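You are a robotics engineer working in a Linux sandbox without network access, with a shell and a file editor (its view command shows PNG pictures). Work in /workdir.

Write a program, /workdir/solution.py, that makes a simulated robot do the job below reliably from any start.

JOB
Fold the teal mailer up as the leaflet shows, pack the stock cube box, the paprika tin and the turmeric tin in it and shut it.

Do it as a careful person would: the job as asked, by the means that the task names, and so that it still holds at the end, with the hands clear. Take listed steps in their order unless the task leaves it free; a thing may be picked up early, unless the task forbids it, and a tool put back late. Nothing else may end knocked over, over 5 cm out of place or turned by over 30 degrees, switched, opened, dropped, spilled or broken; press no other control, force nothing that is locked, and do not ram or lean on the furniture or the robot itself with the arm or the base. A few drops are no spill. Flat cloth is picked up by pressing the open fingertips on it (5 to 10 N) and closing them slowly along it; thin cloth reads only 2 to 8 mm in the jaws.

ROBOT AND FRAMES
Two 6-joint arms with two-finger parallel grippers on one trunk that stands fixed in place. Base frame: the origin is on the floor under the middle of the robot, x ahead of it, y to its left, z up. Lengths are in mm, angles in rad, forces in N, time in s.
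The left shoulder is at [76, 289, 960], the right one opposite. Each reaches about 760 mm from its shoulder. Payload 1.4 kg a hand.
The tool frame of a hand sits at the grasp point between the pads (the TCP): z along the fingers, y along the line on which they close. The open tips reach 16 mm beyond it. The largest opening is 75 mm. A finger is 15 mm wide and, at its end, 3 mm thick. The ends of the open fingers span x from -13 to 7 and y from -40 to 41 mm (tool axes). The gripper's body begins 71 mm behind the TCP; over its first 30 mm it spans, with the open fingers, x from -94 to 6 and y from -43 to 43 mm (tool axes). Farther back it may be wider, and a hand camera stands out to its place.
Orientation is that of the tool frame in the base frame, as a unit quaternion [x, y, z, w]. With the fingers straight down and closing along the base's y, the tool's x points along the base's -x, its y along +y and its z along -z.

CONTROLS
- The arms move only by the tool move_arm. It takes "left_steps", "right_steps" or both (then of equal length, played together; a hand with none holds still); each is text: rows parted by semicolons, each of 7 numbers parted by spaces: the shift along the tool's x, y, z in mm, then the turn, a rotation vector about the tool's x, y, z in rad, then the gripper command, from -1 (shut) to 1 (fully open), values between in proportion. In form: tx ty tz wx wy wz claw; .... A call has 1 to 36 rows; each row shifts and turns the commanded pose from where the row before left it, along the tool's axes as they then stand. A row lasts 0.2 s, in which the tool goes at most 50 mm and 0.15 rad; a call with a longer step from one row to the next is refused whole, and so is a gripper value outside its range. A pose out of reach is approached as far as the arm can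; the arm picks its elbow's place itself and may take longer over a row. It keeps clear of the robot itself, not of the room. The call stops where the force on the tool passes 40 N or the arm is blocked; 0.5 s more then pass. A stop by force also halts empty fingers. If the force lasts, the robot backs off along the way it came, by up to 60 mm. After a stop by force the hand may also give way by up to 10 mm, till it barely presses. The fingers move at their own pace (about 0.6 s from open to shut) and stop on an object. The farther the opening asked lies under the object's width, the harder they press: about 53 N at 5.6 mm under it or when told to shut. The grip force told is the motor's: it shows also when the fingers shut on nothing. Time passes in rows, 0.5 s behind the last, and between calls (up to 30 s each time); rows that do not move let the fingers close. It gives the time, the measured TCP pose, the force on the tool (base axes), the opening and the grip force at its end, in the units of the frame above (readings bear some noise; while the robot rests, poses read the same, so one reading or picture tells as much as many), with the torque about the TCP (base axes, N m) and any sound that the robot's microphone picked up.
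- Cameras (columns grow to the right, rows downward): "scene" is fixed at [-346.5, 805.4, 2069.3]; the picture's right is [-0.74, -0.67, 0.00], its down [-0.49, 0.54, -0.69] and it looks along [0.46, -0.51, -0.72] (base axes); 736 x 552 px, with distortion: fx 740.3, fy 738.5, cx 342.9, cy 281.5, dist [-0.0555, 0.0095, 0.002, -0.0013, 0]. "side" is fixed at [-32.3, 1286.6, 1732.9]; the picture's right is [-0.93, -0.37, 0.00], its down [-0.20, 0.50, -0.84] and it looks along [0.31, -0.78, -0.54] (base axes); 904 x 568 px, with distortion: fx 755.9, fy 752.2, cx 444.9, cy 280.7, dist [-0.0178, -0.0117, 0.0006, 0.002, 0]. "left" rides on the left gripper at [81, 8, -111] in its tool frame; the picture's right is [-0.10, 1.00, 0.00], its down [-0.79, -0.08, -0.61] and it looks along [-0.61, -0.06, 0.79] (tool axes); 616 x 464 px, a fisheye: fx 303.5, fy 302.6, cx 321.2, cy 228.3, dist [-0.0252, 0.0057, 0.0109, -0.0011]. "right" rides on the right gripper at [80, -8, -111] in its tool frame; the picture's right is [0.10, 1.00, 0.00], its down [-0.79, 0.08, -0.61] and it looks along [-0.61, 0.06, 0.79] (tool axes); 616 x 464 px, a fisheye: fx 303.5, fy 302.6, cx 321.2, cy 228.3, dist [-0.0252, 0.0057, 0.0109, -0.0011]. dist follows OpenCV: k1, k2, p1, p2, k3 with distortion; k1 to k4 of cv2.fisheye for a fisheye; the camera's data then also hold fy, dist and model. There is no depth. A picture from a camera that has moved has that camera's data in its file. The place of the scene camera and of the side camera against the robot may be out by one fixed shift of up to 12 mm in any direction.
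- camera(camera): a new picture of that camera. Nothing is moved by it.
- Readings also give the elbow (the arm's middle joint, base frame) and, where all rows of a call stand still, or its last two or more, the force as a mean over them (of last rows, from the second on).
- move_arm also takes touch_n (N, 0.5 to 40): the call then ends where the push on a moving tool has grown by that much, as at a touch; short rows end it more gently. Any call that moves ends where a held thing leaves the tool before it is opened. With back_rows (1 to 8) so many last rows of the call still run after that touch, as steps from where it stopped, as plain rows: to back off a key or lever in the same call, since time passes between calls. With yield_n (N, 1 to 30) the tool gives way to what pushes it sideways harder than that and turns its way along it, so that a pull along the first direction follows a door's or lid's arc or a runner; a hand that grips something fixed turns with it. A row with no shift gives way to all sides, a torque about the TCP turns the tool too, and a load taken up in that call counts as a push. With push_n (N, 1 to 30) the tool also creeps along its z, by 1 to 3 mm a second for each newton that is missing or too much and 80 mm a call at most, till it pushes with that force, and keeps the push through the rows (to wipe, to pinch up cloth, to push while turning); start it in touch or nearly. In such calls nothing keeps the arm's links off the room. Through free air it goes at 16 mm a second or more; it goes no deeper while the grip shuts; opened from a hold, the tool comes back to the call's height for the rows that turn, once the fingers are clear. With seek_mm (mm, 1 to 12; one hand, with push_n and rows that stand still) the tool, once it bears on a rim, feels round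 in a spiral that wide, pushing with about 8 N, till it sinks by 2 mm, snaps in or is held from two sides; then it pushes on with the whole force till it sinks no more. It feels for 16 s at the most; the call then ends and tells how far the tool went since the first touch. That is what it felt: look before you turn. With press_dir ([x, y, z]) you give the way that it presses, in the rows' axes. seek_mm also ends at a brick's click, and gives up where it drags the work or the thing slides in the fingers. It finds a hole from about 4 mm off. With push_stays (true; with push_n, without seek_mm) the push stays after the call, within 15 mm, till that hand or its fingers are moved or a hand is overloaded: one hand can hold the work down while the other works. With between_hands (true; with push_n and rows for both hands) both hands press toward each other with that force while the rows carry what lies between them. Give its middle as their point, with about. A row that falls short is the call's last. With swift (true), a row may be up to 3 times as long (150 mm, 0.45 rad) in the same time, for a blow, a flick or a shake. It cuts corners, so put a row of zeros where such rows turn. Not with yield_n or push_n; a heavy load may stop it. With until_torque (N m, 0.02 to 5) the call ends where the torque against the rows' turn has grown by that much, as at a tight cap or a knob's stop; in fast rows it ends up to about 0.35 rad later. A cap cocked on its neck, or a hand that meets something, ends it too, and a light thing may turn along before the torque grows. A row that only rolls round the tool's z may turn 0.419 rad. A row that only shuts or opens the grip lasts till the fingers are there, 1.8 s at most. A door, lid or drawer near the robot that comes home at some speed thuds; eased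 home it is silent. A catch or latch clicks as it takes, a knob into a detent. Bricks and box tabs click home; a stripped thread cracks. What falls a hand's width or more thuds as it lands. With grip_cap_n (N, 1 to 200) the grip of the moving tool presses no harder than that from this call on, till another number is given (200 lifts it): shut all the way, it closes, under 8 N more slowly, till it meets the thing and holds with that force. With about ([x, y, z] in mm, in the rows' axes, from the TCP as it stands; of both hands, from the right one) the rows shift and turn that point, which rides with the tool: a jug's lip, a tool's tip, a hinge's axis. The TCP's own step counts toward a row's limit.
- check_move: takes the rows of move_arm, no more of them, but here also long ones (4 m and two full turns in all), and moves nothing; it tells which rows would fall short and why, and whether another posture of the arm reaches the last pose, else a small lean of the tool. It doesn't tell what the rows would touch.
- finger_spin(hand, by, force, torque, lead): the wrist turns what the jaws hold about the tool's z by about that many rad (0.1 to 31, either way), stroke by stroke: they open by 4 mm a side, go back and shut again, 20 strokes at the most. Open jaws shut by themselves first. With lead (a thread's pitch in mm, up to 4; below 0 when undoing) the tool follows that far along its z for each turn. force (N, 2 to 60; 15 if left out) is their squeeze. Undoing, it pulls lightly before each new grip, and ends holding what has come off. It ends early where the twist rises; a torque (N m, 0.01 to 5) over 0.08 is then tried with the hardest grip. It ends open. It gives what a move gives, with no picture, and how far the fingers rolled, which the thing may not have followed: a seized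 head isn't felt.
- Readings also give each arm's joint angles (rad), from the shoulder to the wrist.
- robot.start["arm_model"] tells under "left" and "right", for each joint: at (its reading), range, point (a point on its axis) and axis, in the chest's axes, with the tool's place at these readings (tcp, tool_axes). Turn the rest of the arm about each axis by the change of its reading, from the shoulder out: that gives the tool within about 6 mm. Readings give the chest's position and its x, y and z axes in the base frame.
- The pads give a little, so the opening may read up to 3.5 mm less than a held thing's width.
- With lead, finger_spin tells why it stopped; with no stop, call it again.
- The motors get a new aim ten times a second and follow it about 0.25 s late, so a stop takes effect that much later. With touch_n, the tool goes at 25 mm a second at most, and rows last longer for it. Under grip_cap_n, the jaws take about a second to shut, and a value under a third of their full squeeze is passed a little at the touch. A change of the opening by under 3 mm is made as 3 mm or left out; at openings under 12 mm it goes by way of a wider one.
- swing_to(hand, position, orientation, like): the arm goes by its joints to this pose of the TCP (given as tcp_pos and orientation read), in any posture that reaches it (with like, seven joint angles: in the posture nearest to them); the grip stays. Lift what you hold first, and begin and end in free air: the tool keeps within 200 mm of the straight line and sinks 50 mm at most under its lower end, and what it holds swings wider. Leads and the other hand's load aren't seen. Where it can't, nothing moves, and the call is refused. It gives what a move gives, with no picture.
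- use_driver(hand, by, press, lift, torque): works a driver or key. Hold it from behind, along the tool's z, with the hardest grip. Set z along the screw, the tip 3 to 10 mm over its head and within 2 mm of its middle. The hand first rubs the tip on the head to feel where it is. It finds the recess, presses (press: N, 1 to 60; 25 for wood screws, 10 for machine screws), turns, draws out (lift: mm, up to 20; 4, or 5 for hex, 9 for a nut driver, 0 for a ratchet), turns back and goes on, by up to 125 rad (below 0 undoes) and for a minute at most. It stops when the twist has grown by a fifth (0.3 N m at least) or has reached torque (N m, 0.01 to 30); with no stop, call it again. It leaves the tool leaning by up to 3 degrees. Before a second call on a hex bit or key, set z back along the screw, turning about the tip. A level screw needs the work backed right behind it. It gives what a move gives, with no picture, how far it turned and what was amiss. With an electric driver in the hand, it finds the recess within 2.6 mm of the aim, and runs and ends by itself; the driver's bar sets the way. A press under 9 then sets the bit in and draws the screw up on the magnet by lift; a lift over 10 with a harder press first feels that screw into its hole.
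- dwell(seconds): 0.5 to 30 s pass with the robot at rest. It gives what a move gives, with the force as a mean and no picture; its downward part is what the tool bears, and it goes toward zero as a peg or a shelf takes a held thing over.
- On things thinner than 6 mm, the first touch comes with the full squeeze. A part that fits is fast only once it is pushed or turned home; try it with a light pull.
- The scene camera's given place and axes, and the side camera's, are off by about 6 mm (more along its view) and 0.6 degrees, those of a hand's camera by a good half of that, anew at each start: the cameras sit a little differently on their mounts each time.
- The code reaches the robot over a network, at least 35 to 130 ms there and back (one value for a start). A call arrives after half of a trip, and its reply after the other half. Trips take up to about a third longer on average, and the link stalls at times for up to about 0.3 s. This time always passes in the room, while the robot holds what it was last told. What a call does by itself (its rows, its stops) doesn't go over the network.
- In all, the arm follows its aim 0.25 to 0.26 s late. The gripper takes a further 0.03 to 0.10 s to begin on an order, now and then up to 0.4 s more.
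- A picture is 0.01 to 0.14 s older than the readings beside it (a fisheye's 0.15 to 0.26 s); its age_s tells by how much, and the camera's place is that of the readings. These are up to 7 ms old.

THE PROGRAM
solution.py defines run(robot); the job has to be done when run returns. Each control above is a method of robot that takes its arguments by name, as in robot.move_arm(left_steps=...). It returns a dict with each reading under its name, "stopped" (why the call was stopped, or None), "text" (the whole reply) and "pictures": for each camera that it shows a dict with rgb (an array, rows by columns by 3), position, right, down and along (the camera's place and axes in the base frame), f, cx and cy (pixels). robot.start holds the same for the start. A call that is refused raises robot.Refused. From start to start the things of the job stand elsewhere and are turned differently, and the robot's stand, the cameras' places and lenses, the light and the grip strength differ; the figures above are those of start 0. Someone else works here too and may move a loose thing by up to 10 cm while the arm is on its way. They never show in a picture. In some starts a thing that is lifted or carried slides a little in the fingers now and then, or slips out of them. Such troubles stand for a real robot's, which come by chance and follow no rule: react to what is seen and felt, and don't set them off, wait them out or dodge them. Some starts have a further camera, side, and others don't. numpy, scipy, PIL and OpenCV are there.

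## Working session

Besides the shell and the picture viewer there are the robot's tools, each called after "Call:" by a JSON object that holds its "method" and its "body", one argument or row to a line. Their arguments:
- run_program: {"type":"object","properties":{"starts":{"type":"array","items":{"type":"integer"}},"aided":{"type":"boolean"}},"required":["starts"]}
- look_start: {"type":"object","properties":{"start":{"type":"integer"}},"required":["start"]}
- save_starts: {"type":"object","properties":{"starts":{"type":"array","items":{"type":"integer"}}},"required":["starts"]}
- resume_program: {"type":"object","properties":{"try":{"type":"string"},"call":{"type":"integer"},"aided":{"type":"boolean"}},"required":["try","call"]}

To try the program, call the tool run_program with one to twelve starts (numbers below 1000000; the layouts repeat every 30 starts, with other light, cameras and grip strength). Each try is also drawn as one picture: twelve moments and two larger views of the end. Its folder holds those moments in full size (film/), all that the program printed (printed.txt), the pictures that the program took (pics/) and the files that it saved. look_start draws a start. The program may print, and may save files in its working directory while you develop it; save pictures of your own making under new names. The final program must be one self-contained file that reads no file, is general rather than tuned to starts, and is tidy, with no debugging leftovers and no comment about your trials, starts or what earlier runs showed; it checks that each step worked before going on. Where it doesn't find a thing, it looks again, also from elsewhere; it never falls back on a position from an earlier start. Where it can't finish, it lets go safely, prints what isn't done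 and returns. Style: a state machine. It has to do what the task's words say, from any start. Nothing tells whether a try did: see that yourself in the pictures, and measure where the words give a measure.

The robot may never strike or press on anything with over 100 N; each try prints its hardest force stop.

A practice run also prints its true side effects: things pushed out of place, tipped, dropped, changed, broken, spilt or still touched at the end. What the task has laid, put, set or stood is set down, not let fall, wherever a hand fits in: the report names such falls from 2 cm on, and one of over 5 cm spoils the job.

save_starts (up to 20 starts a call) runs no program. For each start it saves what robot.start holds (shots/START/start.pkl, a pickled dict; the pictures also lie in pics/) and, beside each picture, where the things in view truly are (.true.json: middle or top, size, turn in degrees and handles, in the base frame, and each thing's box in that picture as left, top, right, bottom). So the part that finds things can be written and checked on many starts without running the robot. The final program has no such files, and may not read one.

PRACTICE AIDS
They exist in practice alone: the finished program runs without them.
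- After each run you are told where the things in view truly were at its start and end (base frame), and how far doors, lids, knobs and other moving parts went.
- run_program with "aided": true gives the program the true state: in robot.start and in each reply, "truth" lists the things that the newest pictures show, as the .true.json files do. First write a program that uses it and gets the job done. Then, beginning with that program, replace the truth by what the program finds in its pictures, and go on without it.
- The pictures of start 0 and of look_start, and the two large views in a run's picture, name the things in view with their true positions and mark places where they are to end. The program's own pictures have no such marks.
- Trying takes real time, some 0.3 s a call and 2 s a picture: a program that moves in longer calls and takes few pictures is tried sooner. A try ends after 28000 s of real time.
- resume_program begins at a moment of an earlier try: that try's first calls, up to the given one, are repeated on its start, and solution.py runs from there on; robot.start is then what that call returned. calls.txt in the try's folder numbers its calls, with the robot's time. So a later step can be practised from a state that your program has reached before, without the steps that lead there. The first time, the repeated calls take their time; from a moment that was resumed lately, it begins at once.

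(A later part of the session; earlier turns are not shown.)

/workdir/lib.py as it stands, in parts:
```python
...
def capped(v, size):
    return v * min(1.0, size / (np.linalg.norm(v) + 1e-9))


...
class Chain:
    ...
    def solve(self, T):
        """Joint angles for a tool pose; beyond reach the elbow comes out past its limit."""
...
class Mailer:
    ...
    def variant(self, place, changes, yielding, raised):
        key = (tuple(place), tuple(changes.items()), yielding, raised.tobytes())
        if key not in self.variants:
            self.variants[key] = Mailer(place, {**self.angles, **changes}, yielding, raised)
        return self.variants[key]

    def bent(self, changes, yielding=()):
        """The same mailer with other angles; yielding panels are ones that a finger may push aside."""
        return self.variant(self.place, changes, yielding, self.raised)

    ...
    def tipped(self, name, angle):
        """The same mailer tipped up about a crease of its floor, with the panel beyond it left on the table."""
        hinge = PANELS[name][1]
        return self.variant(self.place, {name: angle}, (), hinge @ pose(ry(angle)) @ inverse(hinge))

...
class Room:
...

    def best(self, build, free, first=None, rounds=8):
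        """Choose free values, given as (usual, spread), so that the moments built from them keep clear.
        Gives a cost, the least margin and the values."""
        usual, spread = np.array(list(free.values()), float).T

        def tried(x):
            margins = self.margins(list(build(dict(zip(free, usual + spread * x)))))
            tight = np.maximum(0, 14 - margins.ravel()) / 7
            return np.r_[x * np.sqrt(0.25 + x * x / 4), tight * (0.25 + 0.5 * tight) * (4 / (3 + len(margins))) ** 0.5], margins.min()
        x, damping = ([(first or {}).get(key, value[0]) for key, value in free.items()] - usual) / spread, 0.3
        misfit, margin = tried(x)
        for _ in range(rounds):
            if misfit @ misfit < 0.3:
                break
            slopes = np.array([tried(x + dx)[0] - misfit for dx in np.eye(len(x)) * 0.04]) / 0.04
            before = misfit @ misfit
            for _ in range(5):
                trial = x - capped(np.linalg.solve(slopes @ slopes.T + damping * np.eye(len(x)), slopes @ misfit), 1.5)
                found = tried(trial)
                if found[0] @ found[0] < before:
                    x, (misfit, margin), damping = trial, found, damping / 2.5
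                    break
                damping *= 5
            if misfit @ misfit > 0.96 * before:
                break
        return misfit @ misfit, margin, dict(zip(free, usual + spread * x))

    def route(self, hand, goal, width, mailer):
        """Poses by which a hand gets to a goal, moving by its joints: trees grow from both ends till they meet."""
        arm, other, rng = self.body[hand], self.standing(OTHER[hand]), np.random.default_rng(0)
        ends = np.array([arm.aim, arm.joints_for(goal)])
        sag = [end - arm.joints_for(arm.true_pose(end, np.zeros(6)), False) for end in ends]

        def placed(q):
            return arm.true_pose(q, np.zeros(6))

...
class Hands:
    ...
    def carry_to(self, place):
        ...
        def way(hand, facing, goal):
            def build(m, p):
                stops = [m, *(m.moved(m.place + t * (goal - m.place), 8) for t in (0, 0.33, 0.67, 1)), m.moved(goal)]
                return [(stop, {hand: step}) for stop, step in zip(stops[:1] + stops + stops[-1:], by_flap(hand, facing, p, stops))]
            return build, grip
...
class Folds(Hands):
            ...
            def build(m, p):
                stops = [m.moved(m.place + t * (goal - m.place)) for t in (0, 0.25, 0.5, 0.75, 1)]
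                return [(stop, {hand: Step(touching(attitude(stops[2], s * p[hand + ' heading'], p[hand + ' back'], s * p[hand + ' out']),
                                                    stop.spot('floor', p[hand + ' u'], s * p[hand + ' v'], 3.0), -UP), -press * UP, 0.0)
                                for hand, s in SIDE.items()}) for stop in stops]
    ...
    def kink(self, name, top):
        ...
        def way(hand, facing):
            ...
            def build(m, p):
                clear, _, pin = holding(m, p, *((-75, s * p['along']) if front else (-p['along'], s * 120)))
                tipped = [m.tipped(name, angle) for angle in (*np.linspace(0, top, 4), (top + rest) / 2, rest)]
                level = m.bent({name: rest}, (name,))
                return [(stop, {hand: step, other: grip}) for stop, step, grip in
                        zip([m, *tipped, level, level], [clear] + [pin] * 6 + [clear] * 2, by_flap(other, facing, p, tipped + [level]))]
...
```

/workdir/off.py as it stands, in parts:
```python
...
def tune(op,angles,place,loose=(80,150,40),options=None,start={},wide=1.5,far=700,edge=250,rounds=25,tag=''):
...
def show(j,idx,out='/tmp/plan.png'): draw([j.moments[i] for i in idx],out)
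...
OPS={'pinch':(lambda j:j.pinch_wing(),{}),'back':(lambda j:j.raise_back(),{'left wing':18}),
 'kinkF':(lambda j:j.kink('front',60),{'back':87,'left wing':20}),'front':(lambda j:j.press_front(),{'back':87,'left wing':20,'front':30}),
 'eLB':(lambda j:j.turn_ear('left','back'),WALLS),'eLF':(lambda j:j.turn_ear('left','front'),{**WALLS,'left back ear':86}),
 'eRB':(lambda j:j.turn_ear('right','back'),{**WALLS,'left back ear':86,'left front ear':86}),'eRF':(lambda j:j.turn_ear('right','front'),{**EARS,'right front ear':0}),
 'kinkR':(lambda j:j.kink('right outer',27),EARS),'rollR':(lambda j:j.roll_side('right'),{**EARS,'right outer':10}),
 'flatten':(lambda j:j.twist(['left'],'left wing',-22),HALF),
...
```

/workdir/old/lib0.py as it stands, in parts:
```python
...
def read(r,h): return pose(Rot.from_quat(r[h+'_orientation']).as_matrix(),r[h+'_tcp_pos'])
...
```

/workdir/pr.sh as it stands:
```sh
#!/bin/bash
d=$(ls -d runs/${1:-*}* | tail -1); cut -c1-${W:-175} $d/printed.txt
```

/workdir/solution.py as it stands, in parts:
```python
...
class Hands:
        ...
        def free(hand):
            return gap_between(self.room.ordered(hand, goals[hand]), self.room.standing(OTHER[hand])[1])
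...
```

```bash
cd /workdir; cat src/z_dev.py x_dev.py x_cal.py off.py lay.py e.py
```

```text
# ---- development aids
import pickle, os, sys
np.set_printoptions(precision=1, suppress=True, linewidth=200)
SHORT={'front wall':'F','back wall':'B','left front ear':'eLF','right front ear':'eRF','left back ear':'eLB','right back ear':'eRB','left outer wall':'oL','right outer wall':'oR','left wall top':'tL','right wall top':'tR','left inner wall':'iL','right inner wall':'iR','lid':'lid','left lid wing':'wL','right lid wing':'wR','tuck flap':'flap'}
def truth(r):
    return {t['name'].replace('teal mailer ',''):t for t in r.get('truth') or []}
LAST={}
def tline(r):
    T=truth(r);m=T.get('teal mailer');s=''
    if m: s=f"M({m['centre'][0]:.0f},{m['centre'][1]:.0f},{m['centre'][2]:.0f},{m['yaw']+90:.0f},t{m['tilt']})"
    return s+' '+' '.join(f"{k}={T[n]['now']:.1f}" for n,k in SHORT.items() if n in T and abs(T[n]['now'])>=1.5)
class Counted:
    def __init__(s,robot,n=0): s._r=robot;s.n=n;s.start=robot.start;s.Refused=robot.Refused;s.last=robot.start
    def __getattr__(s,k):
        f=getattr(s._r,k)
        def g(**a):
            s.n+=1;s.last=f(**a)
            if 'out of reach' in s.last['text']: print('SHORT',[l for l in s.last['text'].split(chr(10)) if 'out of reach' in l])
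            LAST.update({n:t['now'] for n,t in truth(s.last).items() if 'now' in t});return s.last
        return g
def checkpoint(name,body,**more):
    r=body.robot;body.robot=None;rd=body.reading;body.reading=None
    pickle.dump(dict(n=r.n,arms={h:{k:v for k,v in a.__dict__.items() if k!='chain'} for h,a in body.arms.items()},**more),open(f'ck_{name}.pkl','wb'));body.robot=r;body.reading=rd
    print(f'CHECKPOINT {name} call {r.n}')
def restore(robot,path):
    d=pickle.load(open('/workdir/runs/'+path,'rb'));robot=Counted(robot,d['n'])
    if 'left_tcp_pos' not in robot.start: robot.start=robot.dwell(seconds=0.5)
    body=Body(robot)
    for h in SIDE: body[h].__dict__.update(d['arms'][h])
    for h in SIDE: body[h].push=np.r_[body[h].push,0][:4]
    return body,d
TN={'front':'front wall','back':'back wall','lid':'lid','flap':'tuck flap'}
for h_ in SIDE: TN.update({f'{h_} front ear':f'{h_} front ear',f'{h_} back ear':f'{h_} back ear',f'{h_} outer':f'{h_} outer wall',f'{h_} top':f'{h_} wall top',f'{h_} inner':f'{h_} inner wall',f'{h_} wing':f'{h_} lid wing'})
def true_mailer(r,m):
    T=truth(r);A=dict(m.angles)
    for n,t in TN.items():
        if t in T: A[n]=T[t]['now']
        elif t in LAST: A[n]=LAST[t]
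    if 'teal mailer' not in T: return Mailer(m.place,A)
    c=T['teal mailer'];pl=vec(*c['centre'][:2],(c['yaw']+180)%180-90);z=Mailer((0,0,0),A);P=[(0,0)];Q=[c['centre'][:2]]
    for n,t in TN.items():
        if t in T and n not in('lid','flap') and 'wing' not in n and all(TN[q] in T for q in TN if q in (PANELS[n][0],)):
            o=PANELS[n][1][:3,3].copy()
            if 'ear' in n: o[0]=np.sign(o[0])*89
            P.append(carry(z.fold(n),o)[:2]);Q.append(T[t]['pivot'][:2])
    P,Q=np.array(P),np.array(Q)
    x=least_squares(lambda x:np.r_[(P@rz(x[2])[:2,:2].T+x[:2]-Q).ravel(),x[2]-pl[2]],pl,loss='soft_l1').x
    return Mailer(x,A)
def mline(m): return f'({m.place[0]:.1f},{m.place[1]:.1f},{m.place[2]:.1f}) '+' '.join(f"{SHORT[TN[n]]}={a:.0f}" for n,a in m.angles.items() if abs(a)>.5)
def draw(moments,out,body=None):
    from PIL import Image,ImageDraw
    views=[np.array([[0,-1,0],[-1,0,0],[0,0,1.]]),np.array([[0,-1,0],[0,0,-1],[-1,0,0.]]),np.array([[-1,0,0],[0,0,-1],[0,1,0.]])]
    S=.62;W,H=400,290;im=Image.new('RGB',(W*3,H*len(moments)),'white');d=ImageDraw.Draw(im)
    for i,(m,steps) in enumerate(moments):
        for j,V in enumerate(views):
            c=m.frame[:3,3]+(0,0,130 if j else 0);f=lambda P:((np.asarray(P)-c)@V.T)*S+(W*j+W/2,H*i+H/2+(30 if j else 0),0);polys=[]
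            for n,(_,_,o) in PANELS.items(): polys.append((f(carry(m.fold(n),np.c_[o,o[:,0]*0+1.5])),(90,200,190)))
            for h,s in steps.items():
                col=(255,150,150) if h=='left' else (150,150,255);F=FINGER+(0,s.width/2,0)
                for X in(F,F*(1,-1,1),PALM,CAMERA):
                    P=f(carry(s.T,X));polys.append((P[ConvexHull(P[:,:2],qhull_options='QJ').vertices],col))
                ch=Chain(SIDE[h]);B=f(balls(ch,ch.solve(s.T)[None],np.array([s.width]))[0])
                for p,r in zip(B[-11:],RADII[-11:]*S): d.ellipse([p[0]-r,p[1]-r,p[0]+r,p[1]+r],outline=col)
            for P,col in sorted(polys,key=lambda t:t[0][:,2].mean()): d.polygon([tuple(p[:2]) for p in P],fill=col,outline='black')
    im.save(out)
def explain(room,moments):
    N='joint trunk easel table card goods'.split()
    for i,(m,steps) in enumerate(moments):
        g=room.margins([(m,steps)]);names=[f'{h[0]}:{n}' for h in SIDE if h in steps for n in N]+['arms']
        s=' '.join(f'{n}={v:.0f}' for n,v in zip(names,g) if v<8)
        if s: print('  ',i,s)
import re
class Dev(Folds):
    slow=False
    def note(s,tag):
        if s.body.robot is None: return print('  ',tag)
        t=tline(s.body.robot.last).split();old=getattr(s,'old',{});new={}
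        for w in t:
            k=w.split('=')[0] if '=' in w else 'M';new[k]=w if k=='M' else f"{k}={float(w.split('=')[1]):.0f}"
        s.old={**old,**new};line=' '.join([tag,*[v for k,v in new.items() if old.get(k)!=v],(s.body.reading['stopped'] or '')[:60],*s.body.sounds])
        print(' ',re.sub(r' +',' ',re.sub(r'(\d)\.( |\])',r'\1\2',line)).replace('[ ','[').replace('-0 ','0 ').replace(',741,',',').replace(',t0)',')'));s.body.sounds.clear()
    def follow(s,hand,vias,width):
        Folds.follow(s,hand,vias,width)
        if s.slow: s.note(f'travel {hand} {[np.round(T[:3,3]) for T in vias]}'.replace('array',''))
    def play(s,hand,steps,speed):
        if not s.slow: s.go({hand:steps},speed=speed);return s.note('moved')
        for k,st in enumerate(steps):
            s.go({hand:[st]},speed=speed);a=s.body[hand];I=inverse(s.mailer.frame)
            s.note(f"{k} tip{carry(I,st.tip(a.now))} off{I[:3,:3]@(st.tip(a.now)-st.tip())} w{a.width:.0f} F{I[:3,:3]@a.force}")
    def sync(s,cams=('left','right','scene','side')):
        for c in cams:
            s.body.look(c);s.mailer=true_mailer(s.body.robot.last,s.mailer)
        print('STATE',mline(s.mailer))
    def save(s,name): checkpoint(name,s.body,place=s.mailer.place,angles=s.mailer.angles)
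def resume(robot,path):
    b,d=restore(robot,path);j=Dev(b);j.mailer=Mailer(d['place'],d.get('angles'));j.room.far=700;return j
def guarded(j,f):
    try: f()
    except Trouble as e:
        print('TROUBLE',e);j.save('trouble');print(j.body.reading['text'][:0])
PARK={h:pose(DOWN,[270,400*SIDE[h],950]) for h in SIDE}
def quick_cal(robot):
    robot=Counted(robot);b=Body(robot);m=truth(robot.start)['teal mailer'];place=vec(*m['centre'][:2],m['yaw']+90);rng=np.random.default_rng(1)
    b.move({'right':PARK['right']},speed=240,by_joints=True);shots=[];M=frame_of(place)
    for h in SIDE:
        n=0;ms=[];s=SIDE[h];C=[]
        while len(C)<8:
            R=rz(rng.uniform(-70,70)-s*10+(20 if s<0 else 0))@ry(rng.uniform(-40,15))@rx(rng.uniform(-25,25))@DOWN
            T=pose(R,M[:3,3]+[rng.uniform(-60,90),rng.uniform(-120,120),rng.uniform(70,130)])
            if leeway(b[h].joints_for(T))>.12: C.append(T)
        while C:
            T=C.pop(np.argmin([np.abs(b[h].joints_for(T)-b[h].q).max() for T in C]))
            b.move({h:[T,T]},speed=200,spin=.7,by_joints=True);v=b.look(h)
            cam,w,n=camera_over_blank(v,inverse(M)@v.pose);x=find_mount(v,MOUNTS[h])
            if x is not None: ms.append(x)
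            if n>60: shots.append((v,cam,w))
        b[h].mount=MOUNTS[h]@nudge(np.median(ms,0))
        b.move({h:PARK[h]},speed=240,by_joints=True)
    p,rms=calibrate(b,shots,place);print('place',place,p,'rms',rms,len(shots))
    for h in SIDE: print(h,b[h].errors/ERROR_SIZE)
    return b,p
exec(open('/workdir/lib.py').read());exec(open('/workdir/src/z_dev.py').read());exec(open('/workdir/lay.py').read())
import time
st=pickle.load(open('/workdir/shots/11/start.pkl','rb'))
class R_: start=st
class Planned(Exception): pass
class Off(Folds):
    quiet=False
    def note(s,t):
        if not s.quiet: print('  ',t,flush=True)
    def arrive(s,g): raise Planned
    def make_room(s,*a): raise Planned
def offline(place,angles={},far=700,edge=250,cls=None):
    b=Body(R_);b.robot=None;j=(cls or Off)(b);j.mailer=Mailer(place).bent(angles);j.room.far=far;j.room.edge=edge
    for h in SIDE: b[h].aim=b[h].chain.solve(pose(DOWN,(270,450*SIDE[h],950)));b[h].width=0
    return j
def attempt(j,op):
    try: op(j)
    except Planned: return 'ok'
    except Misplaced as e: return e.args[0]
    except Trouble as e: return str(e)
KINDS=[f'{h}:{n}' for h in 'lr' for n in 'joint trunk easel table card things edge'.split()]+['arms','berth']
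def worst(room,M,below=9):
    g=room.margins(list(M));return ' '.join(f'{n}={v:.0f}@{i}' for n,v,i in zip(KINDS,g.min(0),g.argmin(0)) if v<below)
def ways_of(j,op):
    got=[]
    def grab(ways,home=None): got.extend(ways);raise Planned
    j.plan=grab;attempt(j,op);del j.plan;return got
def tune(op,angles,place,loose=(80,150,40),options=None,start={},wide=1.5,far=700,edge=250,rounds=25,tag=''):
    j=offline(place,angles,far,edge);m=j.mailer
    for k,(build,free) in enumerate(ways_of(j,op)):
        if options and k not in options: continue
        f={n:(start.get(n,a),b*wide) for n,(a,b) in free.items()};f.update({n:(a,max(b,1e-3)) for n,a,b in zip(('x','y','yaw'),place,loose)})
        made=lambda p:build(m.moved([p['x'],p['y'],p['yaw']]),p);t=time.time()
        c,g,p=j.room.best(made,f,rounds=rounds);j.moments=list(made(p))
        print(f'{tag} way{k} cost {c:.1f} m{g:.1f} {time.time()-t:.0f}s',' '.join(f'{n}={v:.0f}' for n,v in p.items()),'|',worst(j.room,j.moments),flush=True)
    return j
def show(j,idx,out='/tmp/plan.png'): draw([j.moments[i] for i in idx],out)
WALLS={'front':85,'back':87,'left wing':20};EARS={**WALLS,**{f'{h} {e} ear':86 for h in SIDE for e in('front','back')}}
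def rolled(h): return {h+' outer':90,h+' top':80,h+' inner':100,h+' front ear':90,h+' back ear':90}
BOX={'front':90,'back':90,**rolled('left'),**rolled('right')};HALF={**EARS,'front':90,'back':90,**rolled('right')}
OPEN={**BOX,'flap':68,'left wing':103,'right wing':103,'lid':0}
OPS={'pinch':(lambda j:j.pinch_wing(),{}),'back':(lambda j:j.raise_back(),{'left wing':18}),
 'kinkF':(lambda j:j.kink('front',60),{'back':87,'left wing':20}),'front':(lambda j:j.press_front(),{'back':87,'left wing':20,'front':30}),
 'eLB':(lambda j:j.turn_ear('left','back'),WALLS),'eLF':(lambda j:j.turn_ear('left','front'),{**WALLS,'left back ear':86}),
 'eRB':(lambda j:j.turn_ear('right','back'),{**WALLS,'left back ear':86,'left front ear':86}),'eRF':(lambda j:j.turn_ear('right','front'),{**EARS,'right front ear':0}),
 'kinkR':(lambda j:j.kink('right outer',27),EARS),'rollR':(lambda j:j.roll_side('right'),{**EARS,'right outer':10}),
 'flatten':(lambda j:j.twist(['left'],'left wing',-22),HALF),
 'kinkL':(lambda j:j.kink('left outer',27),{**HALF,'left wing':-2}),'rollL':(lambda j:j.roll_side('left'),{**HALF,'left wing':-2,'left outer':10}),
 'flap':(lambda j:j.twist(['left','right'],'flap',118,-30),BOX),'wingR':(lambda j:j.crimp_wing('right'),{**BOX,'flap':68,'lid':-10}),
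 'wingL':(lambda j:j.crimp_wing('left'),{**BOX,'flap':68,'lid':0,'right wing':103}),'tuck':(lambda j:j.tuck(),OPEN),'lid':(lambda j:j.press_lid(),{**OPEN,'lid':75,'flap':99})}
import json,glob,numpy as np
EDGE=[292,267,302,295,362,285,271,292,222,362,355,250,250,173,285,295,348,310,215,243,197,348,145,355,222,295,197,267,173,267]
def layout(s):
    T={}
    for f in glob.glob(f'/workdir/shots/{s}/pics/*.true.json'):
        for t in json.load(open(f))['things']: T[t['name']]=t
    m=T['teal mailer'];place=np.array([*m['centre'][:2],(m['yaw']+180)%180-90])
    g={k:T.get(k) for k in('stock cube box','paprika tin','turmeric tin','goods board')}
    return place,g,EDGE[s]
def run(robot):
    j=resume(robot,'078_start11/ck_wl.pkl');j.slow=False
    def f():
        j.tuck('left');j.sync();j.save('tuck')
        j.press_lid('left');j.sync();j.save('shut')
        j.body.hear(j.body.robot.dwell(seconds=15));j.sync()
    guarded(j,f)
```

```bash
cd /workdir; python3 - <<'E'
s=open('src/f_room.py').read()
a=s.index('    def best(self');b=s.index('    def route(self')
new='''    def best(self, build, free, first=None, tries=4, enough=5.0):
        """Choose free values, given as (usual, spread), so that the moments built from them keep clear.
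        Gives a cost, the least margin and the values."""
        (usual, spread), rng = np.array(list(free.values()), float).T, np.random.default_rng(0)

        def tried(x):
            margins = self.margins(list(build(dict(zip(free, usual + spread * x)))))
            tight = np.maximum(0, 14 - margins.ravel()) / 7
            misfit = np.r_[x * np.sqrt(0.25 + x * x / 4), tight * (0.25 + 0.5 * tight) * (4 / (3 + len(margins))) ** 0.5]
            return misfit @ misfit, margins.min(), x, misfit

        def descend(x):
            now, damping, stalls = tried(x), 0.3, 0
            while now[0] > 0.3 and stalls < 2:
                before, _, x, misfit = now
                steps = rng.choice((-0.08, 0.08), len(x))
                slopes = np.array([tried(x + dx)[3] - misfit for dx in np.diag(steps)]) / steps[:, None]
                for _ in range(4):
                    trial = tried(x - capped(np.linalg.solve(slopes @ slopes.T + damping * np.eye(len(x)), slopes @ misfit), 1.5))
                    if trial[0] < before:
                        now, damping = trial, damping / 2.5
                        break
                    damping = min(5 * damping, 100)
                stalls += now[0] > 0.96 * before
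            return now
        found = descend(([(first or {}).get(key, value[0]) for key, value in free.items()] - usual) / spread)
        for _ in range(tries - 1):
            if found[0] > enough:
                found = min(found, descend(0.6 * found[2] + 0.7 * rng.normal(size=len(free))), key=lambda end: end[0])
        return found[0], found[1], dict(zip(free, usual + spread * found[2]))

'''
open('src/f_room.py','w').write(s[:a]+new+s[b:])
o=open('off.py').read()
o=o.replace("rounds=25,tag=''","tries=8,tag=''").replace("rounds=rounds","tries=tries,enough=1.0")
open('off.py','w').write(o)
E
cat src/[a-y]_*.py > lib.py
cat > /tmp/t1.py <<'E'
import sys
exec(open('/workdir/off.py').read())
names=list(OPS)[int(sys.argv[1])::2]
for n in names:
    op,A=OPS[n];tune(op,A,(420,0,0),tag=n)
E
export OMP_NUM_THREADS=1; time (python3 /tmp/t1.py 0 > /tmp/o0 & python3 /tmp/t1.py 1 > /tmp/o1; wait); cat /tmp/o0 /tmp/o1
```

```text
pinch way0 cost 0.8 m10.9 0s tilt=33 x=368 y=-9 yaw=-6 | 
pinch way1 cost 1.6 m8.6 1s tilt=-3 x=345 y=24 yaw=49 | l:joint=9@6
kinkF way0 cost 16.6 m-1.5 2s along=79 hold heading=-95 hold back=-27 hold left=41 grip lean=40 grip v=27 x=426 y=58 yaw=-22 | l:card=7@4 r:card=-2@5
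kinkF way1 cost 17.7 m-1.5 2s along=58 hold heading=-10 hold back=-36 hold left=-44 grip lean=40 grip v=27 x=435 y=13 yaw=8 | l:card=-2@3 r:card=2@4
kinkF way2 cost 16.8 m-1.5 3s along=61 hold heading=30 hold back=-35 hold left=40 grip lean=37 grip v=37 x=449 y=-2 yaw=2 | l:card=5@4 r:card=-2@4
kinkF way3 cost 17.0 m-1.5 2s along=83 hold heading=-9 hold back=-37 hold left=-42 grip lean=54 grip v=42 x=460 y=73 yaw=1 | l:card=-2@4 r:card=4@4
eLB way0 cost 1.8 m5.4 5s lean=49 skew=6 roll=10 end lean=55 end skew=-41 height=24 hold u=0 apart=35 hold heading=76 hold back=-11 hold left=-21 x=420 y=2 yaw=-2 | l:card=5@10 r:card=8@1
eRB way0 cost 0.9 m7.5 1s lean=47 skew=-0 roll=23 end lean=47 end skew=-38 height=24 hold u=1 apart=35 hold heading=-82 hold back=-9 hold left=22 x=419 y=-5 yaw=2 | l:card=9@1 r:card=8@10
kinkR way0 cost 2.7 m8.4 2s along=10 hold heading=-6 hold back=-27 hold left=-42 grip lean=89 grip v=84 x=392 y=46 yaw=17 | l:card=8@3
kinkR way1 cost 3.0 m7.7 2s along=14 hold heading=-3 hold back=-22 hold left=-43 grip lean=69 grip v=84 x=474 y=81 yaw=5 | l:joint=8@4 l:card=8@4
flatten way0 cost 1.0 m10.3 2s lean=31 along=185 apart=29 hold heading=90 hold back=-9 hold left=-24 hold u=8 x=372 y=-0 yaw=-12 | 
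flatten way1 cost 5.1 m4.3 3s lean=45 along=190 apart=40 hold heading=64 hold back=-15 hold left=-20 hold u=-3 x=419 y=3 yaw=-2 | l:joint=4@6 r:card=4@1
rollL way0 cost 19.7 m-10.7 6s lean=49 low tilt=-8 tilt=-32 u=-3 hold u=-1 apart=37 hold heading=66 hold back=-15 hold left=-29 x=434 y=-4 yaw=5 | r:card=2@1 arms=-11@21
wingR way0 cost 0.3 m7.8 1s tilt=48 along=-172 lean=8 hold u=-4 apart=34 hold heading=0 hold back=-32 hold left=2 x=413 y=-8 yaw=-6 | r:joint=8@0
tuck way0 cost 0.7 m8.8 2s tilt=48 along=-14 hold heading=15 hold back=16 hold left=-47 x=398 y=-51 yaw=1 | r:card=9@1
tuck way1 cost 0.7 m7.4 0s tilt=54 along=-17 hold heading=-18 hold back=21 hold left=42 x=397 y=-27 yaw=6 | l:card=8@1 r:joint=7@0
back way0 cost 0.3 m7.7 1s low lean=54 lean=70 skew=-16 roll=-2 end lean=47 end skew=15 hold u=4 apart=26 hold heading=96 hold back=-47 hold left=-12 x=409 y=11 yaw=-4 | l:table=8@2 l:card=8@15
front way0 cost 2.7 m6.5 13s heading=-86 back=-49 left=27 end back=-37 end left=41 v=-36 hold u=16 apart=50 hold heading=98 hold back=-4 hold left=-42 x=477 y=52 yaw=9 | l:trunk=9@1 r:card=6@9
front way1 cost 4.1 m3.2 11s heading=46 back=-44 left=-17 end back=-29 end left=-45 v=-24 hold u=16 apart=45 hold heading=-86 hold back=-6 hold left=36 x=405 y=-8 yaw=25 | l:card=3@9 r:table=9@12 arms=8@12
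eLF way0 cost 1.0 m5.0 5s lean=47 skew=29 roll=32 end lean=42 end skew=18 height=24 hold u=-5 apart=30 hold heading=94 hold back=-4 hold left=-24 x=420 y=-12 yaw=-11 | l:card=5@10
eRF way0 cost 1.2 m5.8 8s lean=48 skew=27 roll=25 end lean=44 end skew=20 height=24 hold u=1 apart=35 hold heading=-82 hold back=-9 hold left=22 x=419 y=-5 yaw=2 | l:card=9@1 r:card=6@10
rollR way0 cost 5.2 m3.5 6s lean=48 low tilt=-8 tilt=-29 u=-1 hold u=0 apart=38 hold heading=-61 hold back=-14 hold left=35 x=424 y=1 yaw=-0 | l:card=5@1 arms=3@21
kinkL way0 cost 15.1 m-1.5 2s along=13 hold heading=1 hold back=-25 hold left=45 grip lean=80 grip v=50 x=420 y=-0 yaw=0 | r:card=-2@6
kinkL way1 cost 2.8 m7.8 3s along=9 hold heading=17 hold back=-32 hold left=40 grip lean=74 grip v=83 x=394 y=-49 yaw=3 | r:card=8@6
flap way0 cost 0.1 m7.9 0s lean=42 along=70 apart=22 hold heading=0 hold back=-31 hold left=-2 hold u=-3 x=420 y=0 yaw=0 | l:joint=8@10
flap way1 cost 0.1 m7.9 0s lean=42 along=70 apart=22 hold heading=0 hold back=-31 hold left=2 hold u=-3 x=420 y=0 yaw=0 | r:joint=8@10
flap way2 cost 0.3 m8.4 0s lean=44 along=70 apart=22 hold heading=1 hold back=-33 hold left=-5 hold u=-3 x=438 y=-64 yaw=5 | arms=8@9
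flap way3 cost 0.2 m9.8 0s lean=43 along=70 apart=23 hold heading=-0 hold back=-32 hold left=5 hold u=-2 x=439 y=63 yaw=-7 | 
wingL way0 cost 5.3 m3.9 5s tilt=47 along=-172 lean=7 hold u=-7 apart=26 hold heading=-1 hold back=-35 hold left=2 x=444 y=105 yaw=14 | r:card=4@3
lid way0 cost 0.0 m18.4 0s heading=-40 back=-5 out=10 x=420 y=0 yaw=0 | 
lid way1 cost 0.0 m18.4 0s heading=-40 back=-5 out=10 x=420 y=0 yaw=0 | 
real	0m54.706s
user	1m25.139s
sys	0m2.198s
```

```bash
cd /workdir; python3 - <<'E'
s=open('src/e_model.py').read()
s=s.replace("return self.variant(self.place, {name: angle}, (), hinge","return self.variant(self.place, {name: angle}, ('flap',), hinge")
open('src/e_model.py','w').write(s)
s=open('src/h_folds.py').read()
s=s.replace("level = m.bent({name: rest}, (name,))","level = m.bent({name: rest}, (name, 'flap'))")
open('src/h_folds.py','w').write(s)
s=open('src/g_hands.py').read()
s=s.replace("""            def build(m, p):
                stops = [m, *(""","""            def build(m, p):
                m = m.bent({}, ('flap',))
                stops = [m, *(""")
open('src/g_hands.py','w').write(s)
E
cat src/[a-y]_*.py > lib.py
cat > /tmp/t1.py <<'E'
import sys
exec(open('/workdir/off.py').read())
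if sys.argv[1]=='0':
  for n in ('kinkF','kinkR','kinkL'):
    op,A=OPS[n];tune(op,A,(420,0,0),tag=n)
else:
  op,A=OPS['rollL']
  for st in ({'hold heading':90,'hold left':-35,'hold u':-14,'apart':47},{'hold heading':120,'hold left':-25,'hold u':-14,'apart':47},{'hold heading':0,'hold left':0,'hold back':-30,'hold u':14,'apart':60}):
    j=tune(op,A,(420,0,0),start=st,tag='rollL')
  print(len(j.moments))
E
export OMP_NUM_THREADS=1; time (python3 /tmp/t1.py 0 > /tmp/o0 & python3 /tmp/t1.py 1 > /tmp/o1; wait); cat /tmp/o0 /tmp/o1
```

```text
kinkF way0 cost 1.5 m5.4 3s along=67 hold heading=21 hold back=-36 hold left=41 grip lean=42 grip v=25 x=442 y=46 yaw=-5 | l:card=5@4
kinkF way1 cost 1.8 m9.0 3s along=81 hold heading=105 hold back=-21 hold left=-45 grip lean=41 grip v=18 x=413 y=76 yaw=33 | r:card=9@4
kinkF way2 cost 1.9 m4.3 2s along=80 hold heading=12 hold back=-37 hold left=41 grip lean=41 grip v=33 x=463 y=-70 yaw=-7 | l:card=4@4
kinkF way3 cost 2.9 m7.7 3s along=65 hold heading=113 hold back=-37 hold left=-44 grip lean=43 grip v=28 x=465 y=65 yaw=5 | r:card=8@4
kinkR way0 cost 0.1 m10.6 0s along=12 hold heading=0 hold back=-24 hold left=-46 grip lean=80 grip v=50 x=420 y=0 yaw=0 | 
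kinkR way1 cost 1.0 m6.5 2s along=12 hold heading=-4 hold back=-23 hold left=-44 grip lean=51 grip v=37 x=425 y=75 yaw=-2 | l:joint=6@4
kinkL way0 cost 0.1 m9.1 0s along=12 hold heading=0 hold back=-24 hold left=46 grip lean=80 grip v=50 x=420 y=0 yaw=0 | 
kinkL way1 cost 0.7 m10.5 0s along=16 hold heading=12 hold back=-26 hold left=42 grip lean=54 grip v=57 x=433 y=-64 yaw=5 | 
rollL way0 cost 22.4 m-0.0 8s lean=39 low tilt=-31 tilt=-37 u=-3 hold u=-14 apart=47 hold heading=9 hold back=-20 hold left=-14 x=547 y=-45 yaw=-19 | l:table=4@3 l:card=4@21 r:card=1@1 arms=-0@21
rollL way0 cost 34.5 m-16.5 7s lean=48 low tilt=-8 tilt=-25 u=-7 hold u=-15 apart=46 hold heading=92 hold back=-10 hold left=-26 x=424 y=13 yaw=-18 | l:card=7@14 r:card=1@1 arms=-16@21
rollL way0 cost 8.1 m6.6 8s lean=48 low tilt=-8 tilt=-31 u=-3 hold u=3 apart=101 hold heading=-46 hold back=-46 hold left=-31 x=420 y=-3 yaw=1 | r:card=7@1
26
real	0m23.641s
user	0m35.275s
sys	0m1.650s
```

```bash
cd /workdir; cat > /tmp/t1.py <<'E'
import sys
exec(open('/workdir/off.py').read())
op,A=OPS['rollL']
S=({'hold heading':0,'hold left':-5,'hold back':-10,'hold u':5,'apart':55,'tilt':-25},{'hold heading':-45,'hold left':-10,'hold back':-20,'hold u':5,'apart':55},{'hold heading':-90,'hold left':-30,'hold back':-5,'hold u':0,'apart':45},{'hold heading':45,'hold left':-20,'hold back':-15,'hold u':0,'apart':45})
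for st in S[int(sys.argv[1])::2]:
    j=tune(op,A,(420,0,0),start=st,tag='rollL',wide=1)
if sys.argv[1]=='0':
    j=tune(op,A,(420,0,0),start=S[0],tag='rollL',wide=1,tries=1);show(j,[1,21])
E
export OMP_NUM_THREADS=1; time (python3 /tmp/t1.py 0 > /tmp/o0 & python3 /tmp/t1.py 1 > /tmp/o1; wait); cat /tmp/o0 /tmp/o1
```

```text
rollL way0 cost 42.2 m-13.0 6s lean=45 low tilt=8 tilt=-27 u=-4 hold u=1 apart=58 hold heading=-8 hold back=-25 hold left=-10 x=367 y=50 yaw=18 | l:trunk=6@12 l:table=5@3 l:card=8@17 r:card=-1@1 arms=-13@21
rollL way0 cost 106.3 m-6.8 7s lean=48 low tilt=-16 tilt=-32 u=1 hold u=-21 apart=70 hold heading=-41 hold back=-18 hold left=-42 x=381 y=-16 yaw=-28 | r:trunk=5@1 r:table=7@1 r:card=-7@1
rollL way0 cost 48.0 m-18.2 1s lean=48 low tilt=-8 tilt=-28 u=-0 hold u=1 apart=63 hold heading=-10 hold back=-26 hold left=-5 x=427 y=12 yaw=14 | l:card=6@19 r:card=-1@1 arms=-18@21
rollL way0 cost 22.6 m4.6 7s lean=48 low tilt=-5 tilt=-30 u=-2 hold u=-8 apart=91 hold heading=-86 hold back=1 hold left=-35 x=328 y=-92 yaw=-20 | r:card=5@1
rollL way0 cost 31.2 m-5.9 9s lean=40 low tilt=8 tilt=-35 u=2 hold u=6 apart=42 hold heading=71 hold back=-14 hold left=-32 x=407 y=-109 yaw=29 | l:trunk=3@1 l:table=6@3 r:card=-0@1 arms=-6@21
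real	0m16.899s
user	0m28.493s
sys	0m2.295s
```

View /tmp/plan.png

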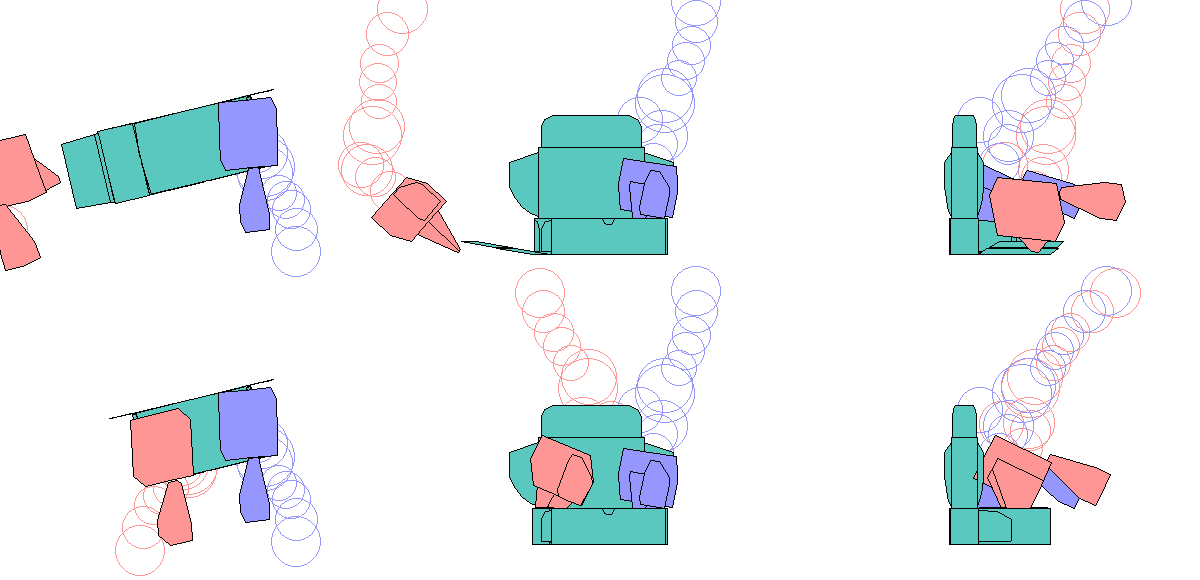

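```bash
cd /workdir; for r in 070 071 072 073 074 075; do echo == $r; W=170 ./pr.sh $r | grep -E "plan|rocked|squeezed|click|SHORT|TROUBLE"; done
```

```text
== 070
  plan right 4.1 lean=44 low tilt=-21 tilt=-36 u=-5 hold u=-2 apart=46 hold heading=-50 hold back=-14 hold left=34 M(444,50,0) F=82 eRF=79 eLB=89 eRB=83 oR=10 wL=20 
  plan pin left 4.0 [7 29 -14 48] M(480,20,-4) F=69 eLF=54 eRF=74 
  plan grip right -10.6 [93 54] 
  plan left -0.3 lean=46 low tilt=-3 tilt=-27 u=5 hold u=-5 apart=29 hold heading=92 hold back=-18 hold left=-42 M(484,24,-4) 
TROUBLE a hand met something: stopped in row 1 (right hand): the arm was blocked; the commanded pose is now the measured one
== 071
  plan right 4.1 lean=44 low tilt=-21 tilt=-36 u=-5 hold u=-2 apart=46 hold heading=-50 hold back=-14 hold left=34 M(444,50,0) F=82 eRF=79 eLB=89 eRB=83 oR=10 wL=20 
TROUBLE a hand met something: stopped in row 9 (left hand): the force on the tool passed its limit at 40 N (the readings are from after the stop); the commanded pose is n
== 072
  plan right 4.1 lean=44 low tilt=-21 tilt=-36 u=-5 hold u=-2 apart=46 hold heading=-50 hold back=-14 hold left=34 M(444,50,0) F=82 eRF=79 eLB=89 eRB=83 oR=10 wL=20 
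  18.8 lag[-4 -1 -5] P[-2 -1 -9] H13 s1 tR=80 iR=101 heard: click, click
== 073
  plan pin left 8.4 [17 -4 -28 46] M(446,50,0) F=88 eLF=86 eRF=90 eLB=89 eRB=90 oR=90 tR=80 iR=99 wL=20 
  plan grip right 0.2 [91 80] 
  plan left -0.5 lean=47 low tilt=-13 tilt=-40 u=3 hold u=0 apart=26 hold heading=87 hold back=-8 hold left=-42 M(450,51,-1) oL=10 
== 074
  plan grip left 7.2 [30 33] M(446,50,0) F=88 B=87 eLF=86 eRF=90 eLB=89 oR=90 tR=80 iR=99 wL=20 
  plan left 7.2 lean=41 along=187 hold u=-15 apart=42 hold heading=60 hold back=-13 hold left=-15 M(419,30,0) eRB=90 
  plan pin left 11.5 [13 3 -24 45] wL=-3 
  plan grip right 0.2 [88 77] 
  plan left -4.9 lean=42 low tilt=-17 tilt=-23 u=1 hold u=-17 apart=52 hold heading=99 hold back=-19 hold left=-29 M(423,28,0) 
== 075
  plan left -1.5 lean=43 low tilt=-4 tilt=-23 u=2 hold u=-12 apart=42 hold heading=79 hold back=-13 hold left=-36 M(428,16,-4) F=91 B=89 eRF=90 oL=90 oR=90 tL=80 tR=80 iL
  squeezed w8.8 tL=81 
  rocked 7 w10.1 M(429,16,742,-4) tL=82 iL=98 
  rocked 13 w13.7 M(429,16,-4) tL=83 iL=97 
  rocked 19 w17.4 M(429,15,-4) tL=84 iL=96 
  rocked 25 w21.0 
  plan right -0.9 tilt=50 along=172 lean=18 hold u=-25 apart=79 hold heading=4 hold back=-19 hold left=54 eRB=90 tL=85 iL=94 wL=-3 
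TROUBLE the right hand cannot reach [ 516. -162.  908.]
```

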